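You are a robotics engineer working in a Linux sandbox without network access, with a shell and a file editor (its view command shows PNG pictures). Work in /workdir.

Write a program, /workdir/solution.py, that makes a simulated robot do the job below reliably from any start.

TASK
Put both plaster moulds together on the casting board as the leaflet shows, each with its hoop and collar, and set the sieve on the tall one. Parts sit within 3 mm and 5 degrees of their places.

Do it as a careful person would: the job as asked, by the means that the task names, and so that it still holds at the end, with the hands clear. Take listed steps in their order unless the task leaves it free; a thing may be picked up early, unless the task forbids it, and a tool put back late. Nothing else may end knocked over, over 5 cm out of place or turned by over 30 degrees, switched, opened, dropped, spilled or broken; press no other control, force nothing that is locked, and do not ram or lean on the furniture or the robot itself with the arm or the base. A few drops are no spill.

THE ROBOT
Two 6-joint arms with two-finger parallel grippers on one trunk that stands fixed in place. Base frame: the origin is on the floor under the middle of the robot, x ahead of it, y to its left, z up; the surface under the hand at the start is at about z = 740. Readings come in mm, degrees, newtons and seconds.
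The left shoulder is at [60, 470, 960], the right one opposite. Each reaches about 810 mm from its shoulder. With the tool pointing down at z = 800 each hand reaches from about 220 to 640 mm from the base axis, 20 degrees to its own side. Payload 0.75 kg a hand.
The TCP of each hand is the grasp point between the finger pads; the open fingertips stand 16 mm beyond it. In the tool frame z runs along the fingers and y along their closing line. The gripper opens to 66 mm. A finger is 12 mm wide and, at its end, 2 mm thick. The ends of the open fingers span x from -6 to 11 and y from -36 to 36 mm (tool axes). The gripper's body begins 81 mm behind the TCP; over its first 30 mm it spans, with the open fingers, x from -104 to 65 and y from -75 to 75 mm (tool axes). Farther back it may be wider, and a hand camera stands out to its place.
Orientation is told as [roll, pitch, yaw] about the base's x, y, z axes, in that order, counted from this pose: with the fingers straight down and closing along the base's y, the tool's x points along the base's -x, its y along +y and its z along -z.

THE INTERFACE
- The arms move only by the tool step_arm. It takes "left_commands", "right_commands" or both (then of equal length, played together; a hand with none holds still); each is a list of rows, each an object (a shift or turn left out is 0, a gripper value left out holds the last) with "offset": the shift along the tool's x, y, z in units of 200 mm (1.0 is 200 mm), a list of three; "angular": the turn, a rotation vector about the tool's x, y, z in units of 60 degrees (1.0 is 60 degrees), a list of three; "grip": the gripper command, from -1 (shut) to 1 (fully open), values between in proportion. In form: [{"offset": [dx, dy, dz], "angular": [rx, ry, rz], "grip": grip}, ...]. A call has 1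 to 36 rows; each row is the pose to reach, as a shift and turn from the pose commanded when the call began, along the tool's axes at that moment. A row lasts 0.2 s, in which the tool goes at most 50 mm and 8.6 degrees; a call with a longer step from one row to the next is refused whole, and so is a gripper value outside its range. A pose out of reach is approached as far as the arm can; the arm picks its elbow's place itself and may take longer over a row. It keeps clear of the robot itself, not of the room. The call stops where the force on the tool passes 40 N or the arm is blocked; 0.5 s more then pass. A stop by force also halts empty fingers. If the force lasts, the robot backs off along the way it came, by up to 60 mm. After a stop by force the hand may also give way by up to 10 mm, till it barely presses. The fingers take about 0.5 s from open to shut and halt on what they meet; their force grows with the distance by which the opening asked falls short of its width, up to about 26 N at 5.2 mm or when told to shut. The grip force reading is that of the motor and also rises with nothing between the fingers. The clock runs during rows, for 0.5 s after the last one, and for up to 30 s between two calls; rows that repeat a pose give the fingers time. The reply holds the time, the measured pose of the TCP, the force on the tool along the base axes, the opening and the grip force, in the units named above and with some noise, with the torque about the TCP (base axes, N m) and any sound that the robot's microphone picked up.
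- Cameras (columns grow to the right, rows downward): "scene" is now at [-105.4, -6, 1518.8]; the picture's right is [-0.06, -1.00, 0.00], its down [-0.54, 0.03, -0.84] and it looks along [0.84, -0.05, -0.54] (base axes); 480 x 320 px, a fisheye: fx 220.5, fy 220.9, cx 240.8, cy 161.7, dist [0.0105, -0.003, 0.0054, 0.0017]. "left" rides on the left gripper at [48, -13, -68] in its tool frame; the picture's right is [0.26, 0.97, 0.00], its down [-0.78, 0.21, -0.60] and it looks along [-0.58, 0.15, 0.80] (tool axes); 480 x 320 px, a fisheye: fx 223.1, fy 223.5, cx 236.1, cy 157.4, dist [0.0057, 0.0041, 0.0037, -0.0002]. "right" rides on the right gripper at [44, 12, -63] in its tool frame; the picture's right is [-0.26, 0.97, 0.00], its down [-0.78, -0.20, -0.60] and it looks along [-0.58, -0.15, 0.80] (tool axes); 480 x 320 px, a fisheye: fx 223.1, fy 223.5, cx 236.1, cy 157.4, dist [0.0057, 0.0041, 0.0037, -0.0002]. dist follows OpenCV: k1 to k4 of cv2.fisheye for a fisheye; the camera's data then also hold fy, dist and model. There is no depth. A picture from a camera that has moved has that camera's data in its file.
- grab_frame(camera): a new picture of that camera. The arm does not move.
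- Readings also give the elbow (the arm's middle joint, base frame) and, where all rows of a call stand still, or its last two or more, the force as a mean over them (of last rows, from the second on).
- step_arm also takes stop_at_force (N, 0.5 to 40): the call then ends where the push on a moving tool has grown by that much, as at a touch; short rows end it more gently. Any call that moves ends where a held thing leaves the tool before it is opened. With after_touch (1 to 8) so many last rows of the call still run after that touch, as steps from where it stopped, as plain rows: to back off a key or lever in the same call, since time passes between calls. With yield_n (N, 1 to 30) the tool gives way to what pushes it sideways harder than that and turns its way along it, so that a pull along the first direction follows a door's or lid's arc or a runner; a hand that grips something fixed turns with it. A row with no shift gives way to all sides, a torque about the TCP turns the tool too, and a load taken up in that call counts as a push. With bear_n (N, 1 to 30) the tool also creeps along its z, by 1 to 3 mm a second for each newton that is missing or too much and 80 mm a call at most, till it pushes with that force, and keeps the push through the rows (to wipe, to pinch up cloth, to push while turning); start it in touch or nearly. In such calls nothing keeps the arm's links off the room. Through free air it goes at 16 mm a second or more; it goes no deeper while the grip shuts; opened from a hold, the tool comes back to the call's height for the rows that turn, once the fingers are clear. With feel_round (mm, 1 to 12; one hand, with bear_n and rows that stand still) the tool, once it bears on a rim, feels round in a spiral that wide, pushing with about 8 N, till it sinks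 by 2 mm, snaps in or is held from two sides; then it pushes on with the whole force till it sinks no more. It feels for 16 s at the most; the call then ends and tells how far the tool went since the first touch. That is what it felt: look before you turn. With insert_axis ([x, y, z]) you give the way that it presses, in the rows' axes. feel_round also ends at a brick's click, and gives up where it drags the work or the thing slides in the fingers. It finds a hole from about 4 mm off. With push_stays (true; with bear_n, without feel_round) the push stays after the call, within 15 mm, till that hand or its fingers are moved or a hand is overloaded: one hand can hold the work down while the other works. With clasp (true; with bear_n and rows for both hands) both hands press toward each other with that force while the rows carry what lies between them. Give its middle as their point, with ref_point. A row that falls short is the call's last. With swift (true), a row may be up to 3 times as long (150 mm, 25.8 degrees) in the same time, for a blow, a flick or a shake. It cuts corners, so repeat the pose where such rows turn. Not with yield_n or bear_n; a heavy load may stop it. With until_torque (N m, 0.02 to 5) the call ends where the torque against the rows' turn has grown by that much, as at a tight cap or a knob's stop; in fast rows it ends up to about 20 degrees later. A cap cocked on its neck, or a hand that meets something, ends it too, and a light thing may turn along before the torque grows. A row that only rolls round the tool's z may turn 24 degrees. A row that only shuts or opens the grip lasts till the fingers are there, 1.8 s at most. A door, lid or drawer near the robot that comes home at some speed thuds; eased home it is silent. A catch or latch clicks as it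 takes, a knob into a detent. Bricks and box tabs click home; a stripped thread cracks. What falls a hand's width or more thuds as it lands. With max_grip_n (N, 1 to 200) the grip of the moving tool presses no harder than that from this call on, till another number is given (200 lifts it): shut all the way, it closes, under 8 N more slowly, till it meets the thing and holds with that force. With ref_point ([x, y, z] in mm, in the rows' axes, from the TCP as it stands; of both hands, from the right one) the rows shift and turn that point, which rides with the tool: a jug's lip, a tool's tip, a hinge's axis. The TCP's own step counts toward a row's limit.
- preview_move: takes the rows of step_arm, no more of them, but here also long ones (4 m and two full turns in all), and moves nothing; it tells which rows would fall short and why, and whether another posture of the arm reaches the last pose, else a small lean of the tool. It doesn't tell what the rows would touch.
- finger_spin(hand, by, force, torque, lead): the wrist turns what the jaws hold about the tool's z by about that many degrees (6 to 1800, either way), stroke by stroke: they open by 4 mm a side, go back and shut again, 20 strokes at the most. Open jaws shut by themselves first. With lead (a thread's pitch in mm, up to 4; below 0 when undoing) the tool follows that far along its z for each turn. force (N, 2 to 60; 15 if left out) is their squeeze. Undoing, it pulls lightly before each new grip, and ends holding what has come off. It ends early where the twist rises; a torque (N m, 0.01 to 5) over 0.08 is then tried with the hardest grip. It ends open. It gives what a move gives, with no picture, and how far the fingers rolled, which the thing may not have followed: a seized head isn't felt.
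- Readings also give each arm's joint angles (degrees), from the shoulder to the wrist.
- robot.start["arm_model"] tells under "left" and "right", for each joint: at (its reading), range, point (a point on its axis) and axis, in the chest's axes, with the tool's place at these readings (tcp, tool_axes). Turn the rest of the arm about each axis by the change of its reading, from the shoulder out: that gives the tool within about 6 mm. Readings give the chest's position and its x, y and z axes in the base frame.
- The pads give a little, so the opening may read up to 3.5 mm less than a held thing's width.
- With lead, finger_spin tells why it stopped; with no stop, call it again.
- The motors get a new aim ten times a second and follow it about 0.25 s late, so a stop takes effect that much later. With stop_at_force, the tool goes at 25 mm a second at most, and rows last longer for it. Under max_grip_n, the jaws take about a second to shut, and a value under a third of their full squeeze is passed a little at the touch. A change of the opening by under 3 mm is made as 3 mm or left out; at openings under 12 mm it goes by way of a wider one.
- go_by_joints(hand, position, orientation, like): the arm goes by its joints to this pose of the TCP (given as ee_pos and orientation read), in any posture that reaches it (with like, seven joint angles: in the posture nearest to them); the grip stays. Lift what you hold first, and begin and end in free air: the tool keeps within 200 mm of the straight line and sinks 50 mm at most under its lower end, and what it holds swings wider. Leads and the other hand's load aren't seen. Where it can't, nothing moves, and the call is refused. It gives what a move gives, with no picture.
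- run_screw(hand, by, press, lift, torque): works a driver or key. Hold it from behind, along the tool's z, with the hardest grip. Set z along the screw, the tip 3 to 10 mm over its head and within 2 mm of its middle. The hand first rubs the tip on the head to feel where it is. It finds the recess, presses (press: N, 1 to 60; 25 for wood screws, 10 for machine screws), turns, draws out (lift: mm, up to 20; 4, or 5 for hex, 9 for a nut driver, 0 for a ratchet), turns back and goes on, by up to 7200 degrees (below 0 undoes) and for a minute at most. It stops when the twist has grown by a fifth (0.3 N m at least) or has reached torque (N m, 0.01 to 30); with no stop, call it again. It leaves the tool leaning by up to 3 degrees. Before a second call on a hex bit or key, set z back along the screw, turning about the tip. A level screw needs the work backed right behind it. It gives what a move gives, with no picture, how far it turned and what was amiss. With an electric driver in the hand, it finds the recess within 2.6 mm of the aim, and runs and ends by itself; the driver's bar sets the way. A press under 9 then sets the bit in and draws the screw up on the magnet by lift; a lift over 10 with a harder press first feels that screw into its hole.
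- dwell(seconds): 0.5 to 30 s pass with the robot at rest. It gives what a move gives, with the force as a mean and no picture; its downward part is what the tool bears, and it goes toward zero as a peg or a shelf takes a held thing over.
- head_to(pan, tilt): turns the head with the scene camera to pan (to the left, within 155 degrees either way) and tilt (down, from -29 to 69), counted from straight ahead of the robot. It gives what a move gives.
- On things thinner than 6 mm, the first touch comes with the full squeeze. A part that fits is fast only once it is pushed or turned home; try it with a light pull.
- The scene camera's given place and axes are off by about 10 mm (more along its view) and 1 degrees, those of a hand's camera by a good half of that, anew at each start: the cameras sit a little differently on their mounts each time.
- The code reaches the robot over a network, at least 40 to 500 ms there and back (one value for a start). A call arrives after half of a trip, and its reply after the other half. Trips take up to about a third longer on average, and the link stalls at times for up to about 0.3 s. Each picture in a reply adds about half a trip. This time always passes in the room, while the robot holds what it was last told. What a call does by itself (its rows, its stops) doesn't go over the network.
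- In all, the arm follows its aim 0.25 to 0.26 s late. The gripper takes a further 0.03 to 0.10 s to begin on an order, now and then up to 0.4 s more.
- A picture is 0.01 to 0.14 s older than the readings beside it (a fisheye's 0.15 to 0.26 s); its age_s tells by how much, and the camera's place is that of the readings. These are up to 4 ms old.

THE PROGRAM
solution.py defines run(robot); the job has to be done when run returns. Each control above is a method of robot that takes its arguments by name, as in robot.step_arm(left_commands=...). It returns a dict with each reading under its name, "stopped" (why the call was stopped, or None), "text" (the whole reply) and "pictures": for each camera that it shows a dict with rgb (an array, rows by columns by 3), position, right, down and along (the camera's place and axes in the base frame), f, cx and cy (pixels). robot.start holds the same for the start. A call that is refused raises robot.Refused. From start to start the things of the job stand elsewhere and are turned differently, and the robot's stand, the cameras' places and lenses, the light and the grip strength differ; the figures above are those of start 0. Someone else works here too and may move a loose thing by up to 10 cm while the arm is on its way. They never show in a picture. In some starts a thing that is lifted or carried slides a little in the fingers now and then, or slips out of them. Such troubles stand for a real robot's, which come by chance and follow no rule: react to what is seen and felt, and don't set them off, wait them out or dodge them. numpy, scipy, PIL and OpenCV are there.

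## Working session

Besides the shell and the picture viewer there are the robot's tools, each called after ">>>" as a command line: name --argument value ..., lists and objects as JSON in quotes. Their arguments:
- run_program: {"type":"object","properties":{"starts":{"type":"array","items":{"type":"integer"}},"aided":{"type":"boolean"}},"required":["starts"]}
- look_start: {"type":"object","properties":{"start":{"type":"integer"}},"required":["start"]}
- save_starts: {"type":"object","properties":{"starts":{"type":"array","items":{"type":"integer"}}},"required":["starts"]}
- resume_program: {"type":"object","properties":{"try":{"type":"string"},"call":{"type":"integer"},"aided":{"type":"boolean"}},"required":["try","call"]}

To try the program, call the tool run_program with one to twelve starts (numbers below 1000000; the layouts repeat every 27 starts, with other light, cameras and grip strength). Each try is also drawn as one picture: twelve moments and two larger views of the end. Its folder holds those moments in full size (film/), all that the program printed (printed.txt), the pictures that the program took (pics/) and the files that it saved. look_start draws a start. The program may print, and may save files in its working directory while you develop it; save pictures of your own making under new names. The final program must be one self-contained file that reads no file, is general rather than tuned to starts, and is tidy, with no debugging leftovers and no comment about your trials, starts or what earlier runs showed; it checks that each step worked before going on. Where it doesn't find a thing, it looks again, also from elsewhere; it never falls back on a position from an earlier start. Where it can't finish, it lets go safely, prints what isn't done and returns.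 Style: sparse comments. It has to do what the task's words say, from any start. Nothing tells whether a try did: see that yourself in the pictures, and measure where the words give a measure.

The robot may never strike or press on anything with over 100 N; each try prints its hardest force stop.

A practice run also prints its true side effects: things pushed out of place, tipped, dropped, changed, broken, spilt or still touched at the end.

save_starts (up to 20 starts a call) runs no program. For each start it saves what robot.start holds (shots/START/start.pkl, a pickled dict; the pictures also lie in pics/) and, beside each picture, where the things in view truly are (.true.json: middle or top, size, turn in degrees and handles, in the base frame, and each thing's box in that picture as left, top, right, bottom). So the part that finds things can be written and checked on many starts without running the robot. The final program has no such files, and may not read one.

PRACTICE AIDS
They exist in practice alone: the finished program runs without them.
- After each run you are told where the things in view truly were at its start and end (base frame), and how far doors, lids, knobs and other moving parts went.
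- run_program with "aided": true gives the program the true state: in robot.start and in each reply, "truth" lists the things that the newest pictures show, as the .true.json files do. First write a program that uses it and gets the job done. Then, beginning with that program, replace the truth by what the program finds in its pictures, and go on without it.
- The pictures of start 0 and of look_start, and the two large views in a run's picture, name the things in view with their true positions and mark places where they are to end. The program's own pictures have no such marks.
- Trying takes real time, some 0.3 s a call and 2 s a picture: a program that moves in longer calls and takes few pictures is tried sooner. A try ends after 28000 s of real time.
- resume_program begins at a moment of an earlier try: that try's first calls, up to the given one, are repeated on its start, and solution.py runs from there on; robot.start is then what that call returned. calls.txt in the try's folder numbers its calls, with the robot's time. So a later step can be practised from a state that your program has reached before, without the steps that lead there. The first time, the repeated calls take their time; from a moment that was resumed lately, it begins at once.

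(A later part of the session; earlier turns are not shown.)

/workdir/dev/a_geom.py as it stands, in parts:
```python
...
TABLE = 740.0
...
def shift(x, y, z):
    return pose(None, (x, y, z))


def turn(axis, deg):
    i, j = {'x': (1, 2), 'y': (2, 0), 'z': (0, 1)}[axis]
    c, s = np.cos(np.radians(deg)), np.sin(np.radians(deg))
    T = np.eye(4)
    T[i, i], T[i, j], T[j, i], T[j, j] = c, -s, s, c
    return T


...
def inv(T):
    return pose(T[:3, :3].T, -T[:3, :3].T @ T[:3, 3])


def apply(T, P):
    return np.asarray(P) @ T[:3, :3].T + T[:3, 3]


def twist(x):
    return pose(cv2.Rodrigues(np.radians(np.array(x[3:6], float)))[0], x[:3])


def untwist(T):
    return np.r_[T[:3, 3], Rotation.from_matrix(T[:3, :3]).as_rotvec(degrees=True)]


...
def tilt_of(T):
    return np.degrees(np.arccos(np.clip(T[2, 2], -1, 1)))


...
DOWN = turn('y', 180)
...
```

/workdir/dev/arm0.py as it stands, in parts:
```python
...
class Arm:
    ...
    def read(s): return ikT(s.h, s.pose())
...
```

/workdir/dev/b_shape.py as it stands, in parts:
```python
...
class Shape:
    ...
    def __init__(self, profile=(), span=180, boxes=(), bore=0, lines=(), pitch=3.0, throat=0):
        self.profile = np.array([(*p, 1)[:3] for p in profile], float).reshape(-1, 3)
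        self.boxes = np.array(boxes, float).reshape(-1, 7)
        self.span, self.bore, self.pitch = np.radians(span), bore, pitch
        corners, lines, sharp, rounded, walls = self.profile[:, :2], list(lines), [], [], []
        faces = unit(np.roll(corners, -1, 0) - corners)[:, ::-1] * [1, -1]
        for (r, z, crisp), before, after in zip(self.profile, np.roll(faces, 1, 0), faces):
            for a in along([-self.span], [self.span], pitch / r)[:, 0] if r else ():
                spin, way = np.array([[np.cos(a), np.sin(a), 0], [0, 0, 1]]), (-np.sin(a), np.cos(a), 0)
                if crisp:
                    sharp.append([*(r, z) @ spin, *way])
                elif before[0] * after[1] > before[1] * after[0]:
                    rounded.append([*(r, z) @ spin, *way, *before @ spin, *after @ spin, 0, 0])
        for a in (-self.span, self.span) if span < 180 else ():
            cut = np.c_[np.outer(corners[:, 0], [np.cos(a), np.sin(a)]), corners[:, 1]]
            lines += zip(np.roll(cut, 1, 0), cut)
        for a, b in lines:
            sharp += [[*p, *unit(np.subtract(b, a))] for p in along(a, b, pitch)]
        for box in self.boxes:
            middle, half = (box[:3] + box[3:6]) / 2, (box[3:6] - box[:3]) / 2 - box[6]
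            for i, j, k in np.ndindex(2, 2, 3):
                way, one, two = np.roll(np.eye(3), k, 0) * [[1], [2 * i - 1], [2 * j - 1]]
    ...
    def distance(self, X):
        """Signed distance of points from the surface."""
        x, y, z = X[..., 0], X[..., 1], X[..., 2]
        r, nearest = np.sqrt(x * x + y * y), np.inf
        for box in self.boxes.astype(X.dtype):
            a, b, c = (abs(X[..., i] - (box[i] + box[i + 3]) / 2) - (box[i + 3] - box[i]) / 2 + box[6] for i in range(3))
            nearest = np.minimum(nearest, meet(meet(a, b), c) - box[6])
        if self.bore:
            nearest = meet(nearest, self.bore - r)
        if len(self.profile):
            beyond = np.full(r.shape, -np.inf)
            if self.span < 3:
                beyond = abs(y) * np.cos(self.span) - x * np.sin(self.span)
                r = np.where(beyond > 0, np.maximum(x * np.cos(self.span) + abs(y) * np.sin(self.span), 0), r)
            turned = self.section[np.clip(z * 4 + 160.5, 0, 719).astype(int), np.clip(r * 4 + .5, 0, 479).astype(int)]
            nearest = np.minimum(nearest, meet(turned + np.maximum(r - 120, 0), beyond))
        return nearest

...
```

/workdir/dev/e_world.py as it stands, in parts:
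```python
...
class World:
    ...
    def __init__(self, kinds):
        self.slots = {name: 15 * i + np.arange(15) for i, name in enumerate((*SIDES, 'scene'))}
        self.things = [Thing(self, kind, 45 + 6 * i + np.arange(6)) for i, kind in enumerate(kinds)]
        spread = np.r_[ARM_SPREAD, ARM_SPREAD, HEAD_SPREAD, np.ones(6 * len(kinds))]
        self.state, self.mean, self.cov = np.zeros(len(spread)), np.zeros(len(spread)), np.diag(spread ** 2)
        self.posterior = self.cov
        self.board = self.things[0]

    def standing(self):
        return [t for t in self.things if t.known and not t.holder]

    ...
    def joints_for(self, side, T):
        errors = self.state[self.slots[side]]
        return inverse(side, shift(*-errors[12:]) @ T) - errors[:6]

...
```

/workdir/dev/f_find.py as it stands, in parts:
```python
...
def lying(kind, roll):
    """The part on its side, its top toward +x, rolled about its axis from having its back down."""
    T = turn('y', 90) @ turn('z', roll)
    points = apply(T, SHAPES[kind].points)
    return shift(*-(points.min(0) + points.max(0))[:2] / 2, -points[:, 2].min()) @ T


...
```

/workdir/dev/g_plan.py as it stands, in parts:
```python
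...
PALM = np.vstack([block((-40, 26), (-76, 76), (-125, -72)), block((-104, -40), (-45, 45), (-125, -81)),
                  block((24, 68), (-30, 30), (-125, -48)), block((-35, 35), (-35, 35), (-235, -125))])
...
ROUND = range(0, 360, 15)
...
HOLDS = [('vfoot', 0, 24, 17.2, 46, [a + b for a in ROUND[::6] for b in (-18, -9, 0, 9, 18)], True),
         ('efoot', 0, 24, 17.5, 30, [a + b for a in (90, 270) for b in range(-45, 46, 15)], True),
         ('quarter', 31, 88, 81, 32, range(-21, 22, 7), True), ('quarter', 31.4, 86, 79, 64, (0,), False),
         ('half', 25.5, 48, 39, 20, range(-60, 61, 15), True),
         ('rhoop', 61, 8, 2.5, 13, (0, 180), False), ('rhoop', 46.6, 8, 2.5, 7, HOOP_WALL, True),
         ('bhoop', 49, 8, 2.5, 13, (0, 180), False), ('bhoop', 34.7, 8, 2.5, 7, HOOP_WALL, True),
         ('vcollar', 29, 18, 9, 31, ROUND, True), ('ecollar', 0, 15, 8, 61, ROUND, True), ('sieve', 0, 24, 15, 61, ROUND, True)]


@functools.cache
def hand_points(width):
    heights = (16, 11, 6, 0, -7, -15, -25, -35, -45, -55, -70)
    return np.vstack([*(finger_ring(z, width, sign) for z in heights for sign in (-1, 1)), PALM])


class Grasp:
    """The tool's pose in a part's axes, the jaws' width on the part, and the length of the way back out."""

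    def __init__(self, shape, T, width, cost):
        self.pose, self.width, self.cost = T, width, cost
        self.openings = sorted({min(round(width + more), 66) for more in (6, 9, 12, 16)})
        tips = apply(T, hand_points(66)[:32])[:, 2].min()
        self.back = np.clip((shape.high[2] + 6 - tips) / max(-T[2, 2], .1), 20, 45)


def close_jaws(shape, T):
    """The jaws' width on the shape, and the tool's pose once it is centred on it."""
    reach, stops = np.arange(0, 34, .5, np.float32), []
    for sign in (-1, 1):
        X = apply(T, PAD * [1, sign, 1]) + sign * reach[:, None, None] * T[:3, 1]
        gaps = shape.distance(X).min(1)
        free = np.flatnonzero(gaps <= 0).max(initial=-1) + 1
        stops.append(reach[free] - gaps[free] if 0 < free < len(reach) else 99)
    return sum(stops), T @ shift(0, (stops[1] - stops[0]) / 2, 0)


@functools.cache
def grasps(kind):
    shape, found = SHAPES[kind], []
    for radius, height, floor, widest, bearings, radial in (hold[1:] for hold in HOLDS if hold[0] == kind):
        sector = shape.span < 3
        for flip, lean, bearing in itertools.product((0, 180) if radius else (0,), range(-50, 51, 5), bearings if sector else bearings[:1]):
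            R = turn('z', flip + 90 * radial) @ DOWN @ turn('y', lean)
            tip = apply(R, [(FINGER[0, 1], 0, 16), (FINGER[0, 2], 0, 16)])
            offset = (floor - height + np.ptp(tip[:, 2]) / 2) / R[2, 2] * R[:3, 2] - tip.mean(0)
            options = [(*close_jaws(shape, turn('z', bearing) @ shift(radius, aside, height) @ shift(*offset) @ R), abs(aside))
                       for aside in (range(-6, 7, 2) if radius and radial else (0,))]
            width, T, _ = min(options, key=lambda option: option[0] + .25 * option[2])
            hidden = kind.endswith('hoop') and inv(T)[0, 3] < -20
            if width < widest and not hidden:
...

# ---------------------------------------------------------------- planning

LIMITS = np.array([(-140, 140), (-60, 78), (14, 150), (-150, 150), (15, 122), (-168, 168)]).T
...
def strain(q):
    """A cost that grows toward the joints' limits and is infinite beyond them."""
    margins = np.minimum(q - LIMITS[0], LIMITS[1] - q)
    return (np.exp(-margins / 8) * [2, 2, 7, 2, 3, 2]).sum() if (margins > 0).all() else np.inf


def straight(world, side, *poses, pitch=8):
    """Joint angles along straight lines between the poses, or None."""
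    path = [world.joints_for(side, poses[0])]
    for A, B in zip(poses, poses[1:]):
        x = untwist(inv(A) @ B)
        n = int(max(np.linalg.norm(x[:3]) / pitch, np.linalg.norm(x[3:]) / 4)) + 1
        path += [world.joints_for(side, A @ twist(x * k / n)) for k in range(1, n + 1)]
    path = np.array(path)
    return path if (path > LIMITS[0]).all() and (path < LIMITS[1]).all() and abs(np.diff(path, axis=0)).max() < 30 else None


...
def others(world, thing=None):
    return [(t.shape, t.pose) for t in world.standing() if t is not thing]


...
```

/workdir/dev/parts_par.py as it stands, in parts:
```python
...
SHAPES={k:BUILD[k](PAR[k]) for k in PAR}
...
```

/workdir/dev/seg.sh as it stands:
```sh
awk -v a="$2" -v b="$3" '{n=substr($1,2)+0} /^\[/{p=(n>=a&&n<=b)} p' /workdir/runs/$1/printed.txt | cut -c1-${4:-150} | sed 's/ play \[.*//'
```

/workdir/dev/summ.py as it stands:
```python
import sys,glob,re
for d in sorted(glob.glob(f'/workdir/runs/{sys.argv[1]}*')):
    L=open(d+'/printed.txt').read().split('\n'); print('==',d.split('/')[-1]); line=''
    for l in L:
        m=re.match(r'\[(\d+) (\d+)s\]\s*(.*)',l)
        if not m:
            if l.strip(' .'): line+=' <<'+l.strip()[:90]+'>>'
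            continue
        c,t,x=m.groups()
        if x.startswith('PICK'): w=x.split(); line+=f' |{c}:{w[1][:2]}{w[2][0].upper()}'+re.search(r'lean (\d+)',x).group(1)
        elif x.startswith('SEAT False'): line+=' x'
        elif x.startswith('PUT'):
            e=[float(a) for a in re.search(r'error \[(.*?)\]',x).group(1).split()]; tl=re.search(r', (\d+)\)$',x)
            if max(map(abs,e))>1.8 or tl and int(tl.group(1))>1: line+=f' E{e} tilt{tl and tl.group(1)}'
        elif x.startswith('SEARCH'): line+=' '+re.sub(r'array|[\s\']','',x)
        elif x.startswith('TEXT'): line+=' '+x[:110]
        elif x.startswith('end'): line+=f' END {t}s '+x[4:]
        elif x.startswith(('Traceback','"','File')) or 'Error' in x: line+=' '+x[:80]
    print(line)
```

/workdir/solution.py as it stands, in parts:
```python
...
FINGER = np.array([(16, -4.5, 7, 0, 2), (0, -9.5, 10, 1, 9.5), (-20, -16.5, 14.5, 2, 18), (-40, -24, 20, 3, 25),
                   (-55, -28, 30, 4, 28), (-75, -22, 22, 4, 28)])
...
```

```bash
cd /workdir; ls runs | tail -30; ls runs/023_start49 | grep -v '^v' ; cat dev/replay.py; cat dev/est.py | head -45; cat dev/t33.py
```

```text
010_start127
011_start19
012_start19
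013_start19
014_start19
014_start3
015_start19
015_start3
016_start19
017_start22
017_start23
017_start3
018_start3
019_start3
020_start23
020_start3
021_start3
022_start3
023_start30
023_start33
023_start34
023_start37
023_start38
023_start42
023_start46
023_start49
024_start30
024_start33
024_start34
024_start49
calls.txt
events.pkl
film
film.png
log.pkl
pics
printed.txt
solution.py
"""Replays a run with its own solution.py and dumps estimator events + planning snapshots."""
import sys,pickle,types,os,copy,numpy as np,io,contextlib
class End(BaseException): pass
def replay(name):
    d=f'/workdir/runs/{name}'; L=pickle.load(open(d+'/log.pkl','rb')); src=open(d+'/solution.py').read(); src=src.split('#DEV')[0].split('import pickle, traceback')[0]
    M=types.ModuleType('old'); exec(compile(src,'old','exec'),M.__dict__)
    class R:
        start=L['start']; Refused=type('Refused',(Exception,),{}); k=0; truth=None
        def __getattr__(s,n):
            def f(**kw):
                if R.k>=len(L['log']): raise End
                nm,k0,rep=L['log'][R.k]
                if nm!=n: print(name,'DIVERGED at',R.k,nm,n); raise End
                R.k+=1; R.truth=rep.get('truth') or R.truth; R.last=rep; return rep
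            return f
    EV=[]
    def snap(job):
        w=job.world
        return dict(state=w.state.copy(),cov=w.cov.copy(),things=[(t.kind,t.known,t.holder,getattr(t,'anchor',None),getattr(t,'rest',None)) for t in w.things],clutter=w.clutter.astype(np.float32),field=w.field,
            arms={s:(a.joints.copy(),a.play.copy(),a.width) for s,a in job.arms.items()},placed=[p.thing and w.things.index(p.thing) for p in job.places])
    def hook(cls,n,f):
        old=getattr(cls,n); setattr(cls,n,lambda self,*a,**k:f(old,self,*a,**k))
    def survey(old,job): old(job); EV.append(('world',R.k,snap(job)))
    hook(M.Job,'survey',survey); hook(M.Job,'search',survey)
    def fill(old,job,place): EV.append(('fill',R.k,job.places.index(place),snap(job))); old(job,place)
    hook(M.Job,'fill',fill)
    def pick(old,job,move,lift):
        job.move=move; EV.append(('pick',R.k,move.side,job.world.things.index(move.thing),move.grasp.pose,move.grasp.width,move.goal)); old(job,move,lift)
    hook(M.Job,'pick',pick)
    def close(old,arm,width): old(arm,width); EV.append(('close',R.k,arm.side,arm.joints.copy(),arm.width))
    hook(M.Arm,'close',close)
    def relax(old,arm): old(arm); EV.append(('relax',R.k,arm.side,arm.joints.copy()))
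    hook(M.Arm,'relax',relax)
    def look(old,job,arm,reaches=M.FINE,released=None):
        r=old(job,arm,reaches,released); w=job.world; t=job.move.thing
        EV.append(('look',R.k,arm.side,R.last['pictures'][arm.side],arm.mount,arm.width,reaches,released and released[1],R.truth,w.place(t,job.view),sys._getframe(3).f_code.co_name+':'+str(sys._getframe(3).f_lineno)))
        return r
    hook(M.Job,'look',look)
    try:
        with contextlib.redirect_stdout(io.StringIO()) as o: M.Job(R()).run()
    except End: print(name,'end',o.getvalue()[-100:])
    except Exception as e: print(name,repr(e))
    pickle.dump(EV,open(d+'/events.pkl','wb')); print(name,len(EV),R.k,len(L['log']),flush=True)
if __name__=='__main__':
    from multiprocessing import Pool
    Pool(2).map(replay,sys.argv[1:],1)
"""Runs the estimator over logged events and compares with the truth."""
from j_see import *
from devkit import *
import pickle,sys,time
np.set_printoptions(suppress=True,linewidth=200,precision=1)
MID=dict(quarter=(29.7,0,50),half=(18,0,30),vfoot=(0,0,16),efoot=(0,0,16),rhoop=(0,0,8),bhoop=(0,0,8),vcollar=(0,0,15),ecollar=(0,0,12),sieve=(0,0,17))
def load(snap):
    w=World([t[0] for t in snap['things']]); w.state=snap['state'].copy(); w.mean=w.state.copy(); w.cov=snap['cov'].copy(); w.clutter=snap['clutter']; w.field=snap['field']
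    for t,(k,known,holder,anchor,rest) in zip(w.things,snap['things']): t.known,t.holder,t.anchor,t.rest=known,holder,anchor,rest
    return w
def err(kind,W,truth,off=0):
    c=apply(W,MID[kind])-off; x=min((x for x in truth if KIND.get(x['name'])==kind),key=lambda x:np.linalg.norm(c-x['centre']),default=None)
    if x is None: return np.full(5,np.nan),0
    per=YAW_PERIOD[kind]; return np.r_[c-x['centre'],wrap(yaw_of(W)-x['yaw']+90*(kind in('quarter','half')),per)*(per>1),tilt_of(W)-x['tilt']],x['tilt']
def go(name,show=None):
    EV=pickle.load(open(f'/workdir/runs/{name}/events.pkl','rb')); out=[]; n=0; txt=[]
    for e in EV:
        if e[0]=='world': w=load(e[2]); play={s:np.zeros(6) for s in SIDES}
        elif e[0]=='pick': side,t,G=e[2],w.things[e[3]],e[4]; gw=e[5]
        elif e[0]=='close':
            if e[4]>1: grab(w,side,w.tool(side,e[3]+play[side]),t,G); txt.append(f'{e[1]} grab {t.kind} w {e[4]:.1f} ({gw:.1f}) lean {np.degrees(np.arcsin(inv(G)[0,2])):.0f}')
        elif e[0]=='relax': release(t,w.tool(side,e[3]+play[side]))
        elif e[0]=='look':
            _,k,side,pic,mount,width,reaches,goal,truth,old,where=e; n+=1
            v=View(side,pic,mount,width); w.mask(v); DBG.clear(); ag=observe(w,v,reaches,{t:goal} if goal is not None else {}); play[side]=v.play
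            if not t.known or name.endswith('38') and n>72: continue
            S=[err(u.kind,u.pose,truth)[0][:3] for u in w.standing() if u.kind in MID and u is not t and u in ag]; off=np.nanmedian(S,0)*[1,1,0] if S else 0
            (a,tt),(b,_)=err(t.kind,w.place(t,v),truth,off),err(t.kind,old,truth,off)
            out.append((name,n,t.kind,'held' if t.holder else 'set' if goal is not None else 'stand',a,b,ag.get(t,np.nan)))
            txt.append(f'  {n:3d} {t.kind:8s}{out[-1][3]:6s} tilt {tt:2d} ag {ag.get(t,-1):.2f} new {a} old {b} {DBG}')
            if show and n in show:
                from z_dev import overlay; cv2.imwrite(f'/workdir/runs/{name}/o{n}.jpg',overlay(w,v,str(n))[...,::-1])
    open(f'/workdir/tmp/est_{name}.txt','w').write('\n'.join(txt)+'\n'); return out
if __name__=='__main__':
    from multiprocessing import Pool
    R=sum(Pool(2).map(go,sys.argv[1:],1),[])
    for kind in MID:
        for ph in ('held','set'):
            A=np.array([r[4] for r in R if r[2]==kind and r[3]==ph]); B=np.array([r[5] for r in R if r[2]==kind and r[3]==ph])
            if len(A): f=lambda A:f'{np.sqrt(np.nanmean(A**2,0))} bad {((abs(A[:,:3])>3).any(1)|(abs(A[:,3:])>3.5).any(1)).sum()}'; print(f'{kind:8s}{ph:5s}{len(A):4d} new',f(A),' ag',np.nanpercentile([100*r[6] for r in R if r[2]==kind and r[3]==ph],[10,50]))
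from sw import *
import glob
KINDS=['board','fingers','fingers']+[p.kind for s in leaflet() for p in s]
def first(name):
    L=pickle.load(open(f'/workdir/runs/{name}/log.pkl','rb')); st=L['start']; log=L['log']; mount={s:inv(read_pose(st,s))@camera_pose(st['pictures'][s]) for s in SIDES}
    G=[(k['camera'],r) for n,k,r in log if n=='grab_frame'][:17]; w=World(KINDS)
    V=[View(n,r['pictures'][n],mount[n],66) if n in SIDES else View(n,r['pictures'][n]) for n,r in G]; [w.mask(v) for v in V]
    return w,V,list({tuple(t['centre']):t for n,r in G for t in r.get('truth') or []}.values())
def report(name,w,T,things,t0):
    s=f'{name} {time.time()-t0:.0f}s '
    for t in things:
        if not t.known: s+=f' MISS {t.kind}'; continue
        e,tt=err(t.kind,t.pose,T); bad=abs(e[:3]).max()>6 or abs(e[4])>6 or tt<20 and abs(e[3])>6
        s+=f' {t.kind[:2]}{t.merit:.2f}'+(f' {"BAD" if bad else ""}{e}' if bad or tt>20 else '')
    fal=[d for d in DBG if min(np.linalg.norm(d[3]-x['centre'])+99*(KIND.get(x['name'])!=d[2])+abs(d[4]-x['tilt'])/4 for x in T)>14]
    return s+' | best false '+str(sorted([(float(d[1]),d[2],d[4]) for d in fal])[-2:])
def go(a):
    DBG.clear(); t0=time.time()
    if ':' in a:
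        name,i=a.split(':'); k,w,V,T=sweeps(name)[int(i)]; miss=[t for t in w.things if not t.known]; find(w,V,True); return report(a,w,T,miss,t0)
    w,V,T=first(a); calibrate(w,V); find(w,V,False); w.commit(); pickle.dump((w,[v.play for v in V]),open(f'/workdir/tmp/w_{a}.pkl','wb')); return report(a,w,T,w.things[3:],t0)
if __name__=='__main__':
    from multiprocessing import Pool
    for s in Pool(2).imap(go,sys.argv[1:]): print(s,flush=True)
```

View /workdir/start0/pics/000_scene.png

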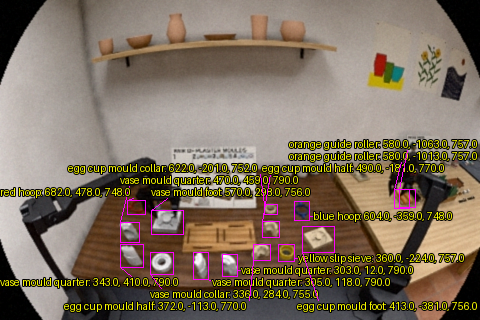

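```bash
cd /workdir/dev; python3 summ.py 023 | cut -c1-900; grep -h -A12 "PICK .hoop" ../runs/023*/printed.txt ../runs/020*/printed.txt| grep -E "PICK|width" | cut -c1-130
```

```text
== 023_start30
 |61:vfL20 |111:efR5 |150:haR15 |192:haR0 |228:quL25 |268:quL25 <<the quarter is not where it was>> SEARCH[(quarter,False)] |357:quL30 SEARCH[(quarter,False)] |459:quR25 SEARCH[(quarter,False)] Traceback (most recent call last): <<File "solution.py", line 1485, in run>> <<try: Job(Rec(robot)).run()>> <<~~~~~~~~~~~~~~~~~~~^^>> <<File "solution.py", line 1414, in run>> <<self.fill(place)>> <<~~~~~~~~~^^^^^^^>> <<File "solution.py", line 1378, in fill>> <<detour = plan_detour(world, move.thing if move else spare[0], LIFT, goals, place.entry)>> <<~~~~~^^^>> <<IndexError: list index out of range>> END 1120s real 902
== 023_start33
 SEARCH[(quarter,([443.,328.,793.]))] |117:vfL25 |165:efR10 |203:haR10 |242:haR5 |284:quL20 |329:quL20 E[1.5, -0.5, -2.0, 0.1, -0.4, -0.8] tilt0 |372:quL5 x x |455:quL5 |499:bhR10 |535:bhR5 |578:rhL5 x x x x <<the rhoop does not go in>> <<raise Trouble(f'the {thing.kind} does not go in')>> <<<run_path>.Trouble: the rhoop does not go in>> <<During handling of the above exception, another exception occurred:>> <<Traceback (most recent call last):>> <<File "solution.py", line 1485, in run>> <<try: Job(Rec(robot)).run()>> <<~~~~~~~~~~~~~~~~~~~^^>> <<File "solution.py", line 1418, in run>> <<self.recover()>> <<~~~~~~~~~~~~^^>> <<File "solution.py", line 1400, in recover>> <<raise Trouble('still holding')>> <<<run_path>.Trouble: still holding>> END 1167s real 932
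== 023_start34
 |61:vfL10 |100:efR10 |137:haR10 |176:haR10 |218:quL15 |258:quL15 |298:quL10 <<found no way to bring the vase quarter>> <<found no way to bring the vase quarter>> <<found no way to bring the vase quarter>> <<found no way to bring the vase quarter>> <<found no way to bring the vase quarter>> END 658s real 572
== 023_start37
 |61:vfL15 |104:efR5 |141:haR10 |179:haR10 |217:quL25 |257:quL15 TEXT step_arm stopped in row 8 (left hand): the held thing left the tool; the commanded pose is now the measur <<the left arm was stopped (stopped in row 8 (left hand): the held thing left the tool; the >> SEARCH[(quarter,False)] |331:quL10 SEARCH[(quarter,False)] <<found no way to bring the vase quarter>> SEARCH[(quarter,False)] |495:quL45 END 1106s real 814
== 023_start38
 |61:vfL20 <<the vfoot is not where it was>> SEARCH[(vfoot,([651.,240.,756.]))] |128:vfL25 |173:efR15 |219:haR20 |257:haR30 |298:haR15 |346:quL25 |384:quL25 |426:quL20 TEXT step_arm stopped in row 9 (left hand): the held thing left the tool; the commanded pose is now the measur <<the left arm was stopped (stopped in row 9 (left hand): the held thing left the tool; the >> SEARCH[(quarter,False)] |501:quL40 E[2.0, 2.4, -1.3, 0.2, -0.3, -0.3] tilt0 SEARCH[(quarter,False)] |603:quL20 x TEXT step_arm stopped in row 5 (left hand): the held thing left the tool; the commanded pose is now the measur <<the left arm was stopped (stopped in row 5 (left hand): the held thing left the tool; the >> END 1324s real 926
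== 023_start42
 SEARCH[(quarter,([383.,471.,793.]))] |117:vfL20 <<no clear way>> |117:vfL20 <<no clear way>> |117:vfL20 <<no clear way>> |117:vfL20 <<no clear way>> END 331s real 324
== 023_start46
 |61:vfL20 <<the vfoot is not where it was>> SEARCH[(vfoot,([550.,294.,756.]))] |128:vfL20 |170:efR10 |211:haR0 |250:haR5 |285:quL25 |322:quL30 |364:quL20 x x x E[0.4, 3.0, -0.8, 1.0, 0.2, -0.2] tilt0 |463:quL5 E[-3.1, -3.2, 1.7, -0.0, 0.2, 2.7] tilt0 |499:quL20 |550:bhR5 x x x x <<the bhoop does not go in>> <<raise Trouble(f'the {thing.kind} does not go in')>> <<<run_path>.Trouble: the bhoop does not go in>> <<During handling of the above exception, another exception occurred:>> <<Traceback (most recent call last):>> <<File "solution.py", line 1485, in run>> <<try: Job(Rec(robot)).run()>> <<~~~~~~~~~~~~~~~~~~~^^>> <<File "solution.py", line 1418, in run>> <<self.recover()>> <<~~~~~~~~~~~~^^>> <<File "solution.py", line 1400, in recover>> <<raise Trouble('still holding')>> <<<run_path>.Trouble: still holding>> END 1197s real 895
== 023_start49
 |61:vfL20 |103:efR10 |147:haR5 |184:haR20 |225:quL25 |266:quL25 x |328:quL15 |375:quL10 |416:bhR5 x x |478:rhL10 x |543:ecR5 |586:vcL20 |631:siR30 END 1168s real 924
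[499 921s] PICK bhoop right at [ 650.9 -402.2  748.1] lean 10 w 4.8 cost 5.2 to [ 452. -256.  740.] real 750
[513 948s]   width 2.1 inhand-nominal [ 0.6  0.5  0.3 -1.   1.  -0.6]
[535 982s] PICK bhoop right at [ 452.5 -255.4  747.6] lean 5 w 11.4 cost 2.1 to [477.7 -81.4 802. ] real 789
[550 1009s]   width 11.1 inhand-nominal [-0.2  0.5 -1.   2.5  0.1  1.3]
[578 1054s] PICK rhoop left at [541.2 531.8 747.7] lean 5 w 11.2 cost 1.9 to [478.4  68.3 830. ] real 836
[596 1087s]   width 10.9 inhand-nominal [ 0.1  0.  -0.5 -2.2 -0.4 -1.1]
[550 1085s] PICK bhoop right at [ 422.9 -420.6  748.2] lean 5 w 11.4 cost 1.7 to [ 474.7 -129.4  802. ] real 811
[565 1115s]   width 10.9 inhand-nominal [-0.7 -0.1 -1.5  1.8 -1.8  0.1]
[416 757s] PICK bhoop right at [ 522.4 -503.7  746.9] lean 5 w 11.4 cost 2.5 to [ 477.1 -131.7  802. ] real 631
[430 782s]   width 10.9 inhand-nominal [-0.3  0.1 -2.6  0.8 -1.9  0.2]
[478 849s] PICK rhoop left at [557.1 361.1 747.1] lean 10 w 11.2 cost 2.8 to [477.6  19.5 830. ] real 696
[496 880s]   width 11.3 inhand-nominal [-0.2  0.  -1.1 -1.8  0.1 -1.4]
[440 978s] PICK bhoop right at [ 570.8 -401.7  747.3] lean 5 w 11.4 cost 1.9 to [475.5 -80.7 802. ] real 661
[454 1005s]   width 11.1 inhand-nominal [-0.4  0.1 -0.7  1.2 -1.   0.3]
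[471 1042s] PICK rhoop left at [493.7 493.3 748.1] lean 10 w 11.2 cost 1.6 to [476.7  70.7 830. ] real 709
[488 1072s]   width 11.1 inhand-nominal [-0.9  0.5  2.4 -0.4 -4.  -0.1]
```

```bash
cd /workdir/dev; bash seg.sh 023_start33 596 720 140 | grep -E "SEAT|look|moved" | tail -32; bash seg.sh 023_start46 565 720 140 | grep -E "SEAT"; bash seg.sh 023_start49 430 540 140 | grep -E "SEAT|PUT"; grep -A14 "grab .hoop" ../tmp/est_023_start33.txt | tail -15 | cut -c1-150
```

```text
[611 1108s] look94 rh*:0.75 bo:0.92 vf:0.44 qu:0.66 qu:0.70 vc:0.71
[611 1108s]      moved rhoop [-0.   0.1 -0.3  0.1 -0.6 -0.3]
[616 1113s] look95 bo:0.87 qu:0.61 qu:0.63 vc:0.79
[616 1113s]      moved rhoop [ 1.9  0.4 11.9  0.3 12.9 -0.5]
[616 1113s]   SEAT False [  0.3   0.4 -11.7  12.6  -0.    0.7] J [ -39.3   51.4   58.9   -0.1   64.9 -124.7]
[619 1118s] look96 rh*:0.77 bo:0.91 vf:0.58 qu:0.64 qu:0.44 qu:0.64 vc:0.67
[619 1118s]      moved rhoop [  0.5  -0.4 -10.4   0.6 -11.2   0.7]
[623 1122s] look97 rh*:0.72 bo:0.90 vf:0.63 qu:0.68 qu:0.59 qu:0.70 vc:0.66
[623 1122s]      moved rhoop [ 0.   0.  -0.  -0.1  0.2  0.1]
[626 1125s] look98 rh*:0.77 bo:0.94 qu:0.77 qu:0.72 vc:0.69
[626 1125s]      moved rhoop [-0.1  0.1 -0.2 -0.2 -0.6 -0.2]
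[630 1129s] look99 bo:0.96 qu:0.71 qu:0.66 vc:0.77
[630 1129s]      moved rhoop [ 2.6  1.1 10.1  0.3 12.5 -1.1]
[630 1129s]   SEAT False [  0.6  -0.9 -10.5  12.2   0.6   0.8] J [ -40.    51.2   59.1    2.    64.7 -126.7]
[633 1134s] look100 rh*:0.72 bo:0.90 vf:0.64 qu:0.68 qu:0.63 qu:0.71 vc:0.65
[633 1134s]      moved rhoop [ -0.5  -1.3  -9.1  -0.  -10.8   1. ]
[637 1138s] look101 rh*:0.75 bo:0.88 vf:0.56 qu:0.71 qu:0.68 qu:0.71 vc:0.68
[637 1138s]      moved rhoop [ 0.   0.  -0.1 -0.  -0.1  0.2]
[642 1142s] look102 rh*:0.69 bo:0.85 qu:0.73 qu:0.77 vc:0.70
[642 1142s]      moved rhoop [-0.2  0.1  0.1 -0.7 -0.2 -0.2]
[646 1147s] look103 bo:0.94 qu:0.73 qu:0.70 vc:0.78
[646 1147s]      moved rhoop [ 3.5  0.1  2.6  0.1  7.9 -0.4]
[646 1147s]   SEAT False [-0.1 -2.5 -3.6  7.7  1.   0.6] J [ -40.4   51.8   57.9    3.2   66.3 -127.2]
[649 1152s] look104 rh*:0.73 bo:0.87 vf:0.63 qu:0.66 qu:0.51 qu:0.66 vc:0.64
[649 1152s]      moved rhoop [-3.1 -0.3 -2.2  0.6 -6.8  0.4]
[653 1156s] look105 rh*:0.73 bo:0.82 vf:0.53 qu:0.72 qu:0.50 qu:0.68 vc:0.68
[653 1156s]      moved rhoop [ 0.   0.  -0.1 -0.   0.  -0.1]
[657 1159s] look106 rh*:0.67 bo:0.83 qu:0.71 qu:0.76 vc:0.72
[657 1159s]      moved rhoop [-0.   0.4  0.6 -1.7  1.6 -0.5]
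[661 1164s] look107 bo:0.87 qu:0.70 qu:0.70 vc:0.78
[661 1164s]      moved rhoop [ 0.3  1.2 14.1  0.3 11.4 -0.9]
[661 1164s]   SEAT False [  0.5   0.6 -15.2  13.1   1.7   1.5] J [ -40.6   52.3   56.8    3.8   67.5 -128.1]
[584 1143s]   SEAT False [ 1.4  0.5 -1.5 -5.6  0.6 -0.4] J [ 38.1  49.2  64.3  -7.7  66.2 129.5]
[599 1162s]   SEAT False [ 3.3  0.  -3.7 -5.4 -0.9 -0.9] J [ 39.   52.1  63.6 -10.   65.8 131.4]
[610 1176s]   SEAT False [ 1.4  1.2 -1.1 -5.3  1.4 -1. ] J [ 39.6  50.8  61.7 -11.6  69.7 131.6]
[625 1194s]   SEAT False [ 1.5  1.5 -1.5 -6.6  0.4 -0.9] J [ 39.2  51.   61.4 -10.6  70.  130.6]
[445 803s]   SEAT False [ 0.7  0.3 -1.2 -6.3 -1.1 -0.5] J [ 31.7  45.6  71.3   8.5  58.1 119. ]
[455 814s]   SEAT False [ 1.4  0.5 -1.1 -4.8 -0.3  0.1] J [ 32.5  45.4  71.3   6.4  58.3 121.3]
[469 829s]   SEAT True [ 1.  -0.3 -1.2 -3.4 -1.  -0.6] J [ 32.1  47.2  72.7   7.6  54.3 119.6]
[477 841s]   PUT bhoop error [ 0.4 -0.5  0.2  0.3 -0.1  0.2] est [ 477.8 -131.6  810. ] truth ([476.0, -131.0, 810.0], 91.0, 0)
[515 906s]   SEAT False [ 0.2 -2.9 -1.   5.5  1.6  1.1] J [ -38.6   55.3   51.6  -12.2   65.8 -123.9]
[534 926s]   SEAT True [-0.4 -0.3 -0.7  1.   2.   1.1] J [ -39.    55.2   51.8  -11.    65.2 -125.2]
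593 grab rhoop w 10.9 (11.2) lean 5
   90 rhoop   held   tilt  0 ag 0.65 new [ 1.1  0.9 -0.6  1.1  1.5] old [ 1.1  0.8 -0.7  1.3  1.8] ['kept 47/142 gain -7']
   91 rhoop   held   tilt  3 ag 0.72 new [ 0.6 -0.2 -1.   0.8 -2.3] old [ 0.5 -0.4 -1.   0.8 -2.3] ['kept 60/142 gain -8']
   92 rhoop   held   tilt  2 ag 0.75 new [ 1.1  1.1 -0.3  0.9 -1.8] old [ 1.1  1.1 -0.2  1.1 -1.9] ['kept 64/142 gain -8']
   93 rhoop   held   tilt  2 ag 0.74 new [ 1.3  0.9 -0.1  1.  -1.6] old [ 1.3  0.9 -0.   1.1 -1.7] ['kept 63/143 gain -8']
   94 rhoop   held   tilt  3 ag 0.75 new [ 1.2  1.2 -1.   1.1 -2.2] old [ 1.2  1.1 -1.   1.1 -2.1] ['kept 55/122 gain -7']
   95 rhoop   held   tilt  2 ag -1.00 new [ 1.5  1.2 -2.6  1.1 -1.6] old [ 1.   3.   9.2  0.6 10.5] ['kept 1/2 gain -4']
   96 rhoop   held   tilt  3 ag 0.77 new [ 0.3 -0.3 -0.6  1.  -1.6] old [ 0.4 -0.2 -0.6  1.1 -1.3] ['kept 66/141 gain -8']
   97 rhoop   held   tilt  3 ag 0.72 new [ 0.7 -0.   0.2  0.6 -2.5] old [ 0.8  0.   0.1  0.7 -2.6] ['kept 60/142 gain -8']
   98 rhoop   held   tilt  3 ag 0.76 new [ 0.5  1.3 -0.6  0.5 -2.3] old [ 0.5  1.3 -0.7  0.5 -2.3] ['kept 55/119 gain -7']
   99 rhoop   held   tilt  3 ag -1.00 new [ 1.6  0.6 -1.6  1.6 -2. ] old [0.3 3.2 8.3 0.4 9.2] ['kept 1/2 gain -2']
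  100 rhoop   held   tilt  3 ag 0.72 new [ 0.8  0.4 -0.3  1.3 -1.5] old [ 0.9  0.5 -0.1  1.1 -1.3] ['kept 59/141 gain -8']
  101 rhoop   held   tilt  3 ag 0.74 new [ 0.9 -0.3  0.2  0.7 -2.4] old [ 1.  -0.2  0.1  0.8 -2.7] ['kept 63/141 gain -8']
  102 rhoop   held   tilt  3 ag 0.69 new [ 1.3  0.4 -0.3  1.1 -2.2] old [ 1.2  0.4 -0.3  1.  -2. ] ['kept 43/112 gain -7']
  103 rhoop   held   tilt  3 ag -1.00 new [ 1.2  0.8 -1.6  1.4 -2.2] old [0.9 4.2 1.2 0.7 4.6] ['kept 1/2 gain -1']
```

```bash
cd /workdir/dev; python3 - <<'EOF'
s=open('g_plan.py').read()
a=s.index("@functools.cache\ndef grasps(kind):"); b=s.index("# ---------------------------------------------------------------- planning")
s=s[:a]+'''@functools.cache
def upright_grasps(kind):
    shape, found = SHAPES[kind], []
    for radius, height, floor, widest, bearings, radial in (hold[1:] for hold in HOLDS if hold[0] == kind):
        for flip, lean, bearing in itertools.product((0, 180) if radius else (0,), range(-50, 51, 5), bearings if shape.sector else bearings[:1]):
            R = turn('z', flip + 90 * radial) @ DOWN @ turn('y', lean)
            tip = apply(R, [(FINGER[0, 1], 0, 16), (FINGER[0, 2], 0, 16)])
            offset = (floor - height + np.ptp(tip[:, 2]) / 2) / R[2, 2] * R[:3, 2] - tip.mean(0)
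            options = [(*close_jaws(shape, turn('z', bearing) @ shift(radius, aside, height) @ shift(*offset) @ R), abs(aside))
                       for aside in (range(-6, 7, 2) if radius and radial else (0,))]
            width, T, _ = min(options, key=lambda option: option[0] + .25 * option[2])
            hidden = kind.endswith('hoop') and inv(T)[0, 3] < -20
            if width < widest and not hidden:
                cost = (lean / 28) ** 2 + (not 7 < width < 61)
                if shape.sector:
                    camera_above = max(np.degrees(np.arcsin(T[2, 0])) - 5, 0)
                    cost += .6 * (bearing / max(*bearings, 1)) ** 2 + (camera_above / 12) ** 2
                found += [Grasp(shape, turn('z', other - bearing) @ T, width, cost) for other in ([bearing] if shape.sector else bearings)]
    return found


@functools.cache
def toppled_grasps(kind):
    shape, found = SHAPES[kind], []
    for (_, roll, *tips), flip, lean in itertools.product([h for h in TOPPLED_HOLDS if h[0] == kind], (0, 180), range(10, 51, 5)):
        T = turn('z', -roll) @ turn('y', -90) @ shift(*tips) @ turn('y', lean) @ turn('z', flip) @ DOWN @ shift(0, 0, -16)
        width, T = close_jaws(shape, T)
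        if width < 64.5:
            found.append(Grasp(shape, T, width, ((lean - 40) / 25) ** 2))
    return found


def toppled(W):
    return tilt_of(W) > 45


def grasps(thing, W):
    return toppled_grasps(thing.kind) if toppled(W) else upright_grasps(thing.kind)


'''+s[b:]
s=s.replace('''('sieve', 0, 24, 15, 61, ROUND, True)]
''','''('sieve', 0, 24, 15, 61, ROUND, True)]
# Kind, roll of the lying part, and the fingertips' place along, across and above its axis.
TOPPLED_HOLDS = [('quarter', 0, 73, 0, -42), ('quarter', 180, 73, 0, 21), ('quarter', 135, 73, 22, 9), ('quarter', 225, 73, -22, 9),
                 ('half', 13, 38, 26, -6), ('half', -13, 38, -26, -6), ('half', 180, 42, 0, 7)]
''')
s=s.replace('''    margins = np.minimum(q - LIMITS[0], LIMITS[1] - q)
    return (np.exp(-margins / 8) * [2, 2, 7, 2, 3, 2]).sum() if (margins > 0).all() else np.inf
''','''    margins = np.minimum(q - LIMITS[0], LIMITS[1] - q)
    return np.where((margins > 0).all(-1), np.exp(-abs(margins) / 8) @ [2, 2, 7, 2, 3, 2], np.inf)
''')
s=s.replace('''    path = [world.joints_for(side, poses[0])]
    for A, B in zip(poses, poses[1:]):
        x = untwist(inv(A) @ B)
        n = int(max(np.linalg.norm(x[:3]) / pitch, np.linalg.norm(x[3:]) / 4)) + 1
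        path += [world.joints_for(side, A @ twist(x * k / n)) for k in range(1, n + 1)]
    path = np.array(path)
''','''    x = untwist(inv(A) @ B)
    n = int(max(np.linalg.norm(x[:3]) / pitch, np.linalg.norm(x[3:]) / 4)) + 2
    path = world.joints_for(side, A @ [twist(x * s) for s in np.linspace(0, 1, n)])
''').replace('''def straight(world, side, *poses, pitch=8):
    """Joint angles along straight lines between the poses, or None."""''','''def straight(world, side, A, B, pitch):
    """Joint angles along the straight line from A to B, or None."""''')
s=s.replace('''    return [(t.shape, t.pose) for t in world.standing() if t is not thing]
''','''    return [(t.shape, t.pose) for t in world.standing() if t is not thing] + world.planned
''')
open('g_plan.py','w').write(s)
s=open('b_shape.py').read()
s=s.replace("self.span, self.bore, self.pitch = np.radians(span), bore, pitch","self.span, self.sector, self.bore, self.pitch = np.radians(span), span < 180, bore, pitch")
s=s.replace("if span < 180 else ():","if self.sector else ():").replace("if self.span < 3:","if self.sector:")
open('b_shape.py','w').write(s)
s=open('e_world.py').read()
s=s.replace('''        self.board = self.things[0]
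''','''        self.board, self.parts = self.things[0], self.things[3:]
        self.planned, self.failed = [], []
''')
open('e_world.py','w').write(s)
EOF
grep -n "span < 3" *.py | grep -E "^[a-j]_"; cat > t35.py <<'EOF'
from g_plan import *
import time
np.set_printoptions(suppress=True,precision=1,linewidth=200)
for k in ('quarter','half'):
    for h in TOPPLED_HOLDS:
        if h[0]!=k: continue
        _,roll,*tips=h; s=''
        W=shift(400,200,TABLE)@lying(k,roll if abs(roll)!=13 else 0)
        for flip in (0,180):
          for lean in (10,25,35,45):
            T = turn('z', -roll) @ turn('y', -90) @ shift(*tips) @ turn('y', lean) @ turn('z', flip) @ DOWN @ shift(0, 0, -16)
            w,T2=close_jaws(SHAPES[k],T); P=apply(W@T2,hand_points(66 if w>60 else round(w+8)))
            s+=f' {flip}/{lean}: w{w:.1f} c{(inv(T)@T2)[1,3]:.1f} tip{P[:-len(PALM),2].min()-TABLE:.0f} palm{P[-len(PALM):,2].min()-TABLE:.0f}|'
        print(h,s)
t=time.time()
for k in 'vfoot efoot quarter half rhoop bhoop vcollar ecollar sieve'.split(): print(k,len(upright_grasps(k)),len(toppled_grasps(k)),round(time.time()-t,1))
EOF
export OMP_NUM_THREADS=1 OPENBLAS_NUM_THREADS=1; python3 t35.py
```

```text
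b_shape_old.py:66:            if self.span < 3:
j_job.py:151:            return shift(0, 0, rise) @ goal() @ shift(outward * (thing.shape.span < 3), 0, 0) @ inv(thing.pose)
('quarter', 0, 73, 0, -42)  0/10: w61.5 c0.0 tip6 palm74| 0/25: w61.5 c0.0 tip5 palm51| 0/35: w61.0 c0.0 tip4 palm27| 0/45: w61.5 c0.0 tip4 palm2| 180/10: w61.5 c0.0 tip6 palm58| 180/25: w61.5 c0.0 tip4 palm36| 180/35: w61.9 c-0.0 tip3 palm20| 180/45: w61.8 c-0.0 tip2 palm4|
('quarter', 180, 73, 0, 21)  0/10: w61.7 c0.0 tip8 palm76| 0/25: w61.5 c0.0 tip7 palm52| 0/35: w61.3 c0.0 tip6 palm28| 0/45: w61.5 c0.0 tip5 palm4| 180/10: w61.5 c0.0 tip7 palm60| 180/25: w61.6 c-0.0 tip6 palm38| 180/35: w61.8 c0.0 tip4 palm22| 180/45: w61.9 c0.0 tip4 palm6|
('quarter', 135, 73, 22, 9)  0/10: w43.0 c0.3 tip8 palm76| 0/25: w43.2 c0.4 tip7 palm53| 0/35: w43.4 c0.3 tip6 palm29| 0/45: w43.4 c0.3 tip6 palm4| 180/10: w43.0 c-0.3 tip8 palm60| 180/25: w43.2 c-0.4 tip6 palm38| 180/35: w43.6 c-0.4 tip5 palm22| 180/45: w43.6 c-0.4 tip4 palm6|
('quarter', 225, 73, -22, 9)  0/10: w43.0 c-0.2 tip8 palm76| 0/25: w43.2 c-0.4 tip7 palm53| 0/35: w43.4 c-0.3 tip6 palm29| 0/45: w43.4 c-0.3 tip6 palm4| 180/10: w43.0 c0.2 tip8 palm60| 180/25: w43.2 c0.4 tip6 palm38| 180/35: w43.6 c0.4 tip5 palm22| 180/45: w43.6 c0.4 tip4 palm6|
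('half', 13, 38, 26, -6)  0/10: w16.9 c-2.2 tip21 palm84| 0/25: w16.0 c-1.8 tip20 palm57| 0/35: w15.8 c-1.4 tip19 palm34| 0/45: w16.2 c-1.6 tip18 palm10| 180/10: w16.0 c1.8 tip20 palm68| 180/25: w15.5 c1.5 tip19 palm46| 180/35: w16.2 c1.9 tip18 palm31| 180/45: w17.0 c2.0 tip17 palm15|
('half', -13, 38, -26, -6)  0/10: w16.9 c2.2 tip21 palm84| 0/25: w16.0 c1.8 tip20 palm57| 0/35: w15.8 c1.4 tip19 palm34| 0/45: w16.2 c1.6 tip18 palm10| 180/10: w16.0 c-1.8 tip20 palm68| 180/25: w15.5 c-1.5 tip19 palm46| 180/35: w16.2 c-1.9 tip18 palm31| 180/45: w17.0 c-2.0 tip17 palm15|
('half', 180, 42, 0, 7)  0/10: w64.0 c0.0 tip6 palm74| 0/25: w64.0 c0.0 tip5 palm51| 0/35: w64.5 c0.0 tip4 palm27| 0/45: w64.5 c0.0 tip4 palm2| 180/10: w64.0 c0.0 tip6 palm58| 180/25: w64.5 c0.0 tip4 palm36| 180/35: w64.5 c0.0 tip3 palm20| 180/45: w65.0 c0.0 tip2 palm4|
vfoot 420 0 0.0
efoot 294 0 0.1
quarter 324 72 1.8
half 300 42 4.0
rhoop 752 0 4.4
bhoop 680 0 4.9
vcollar 816 0 5.1
ecollar 504 0 5.1
sieve 504 0 5.1
```

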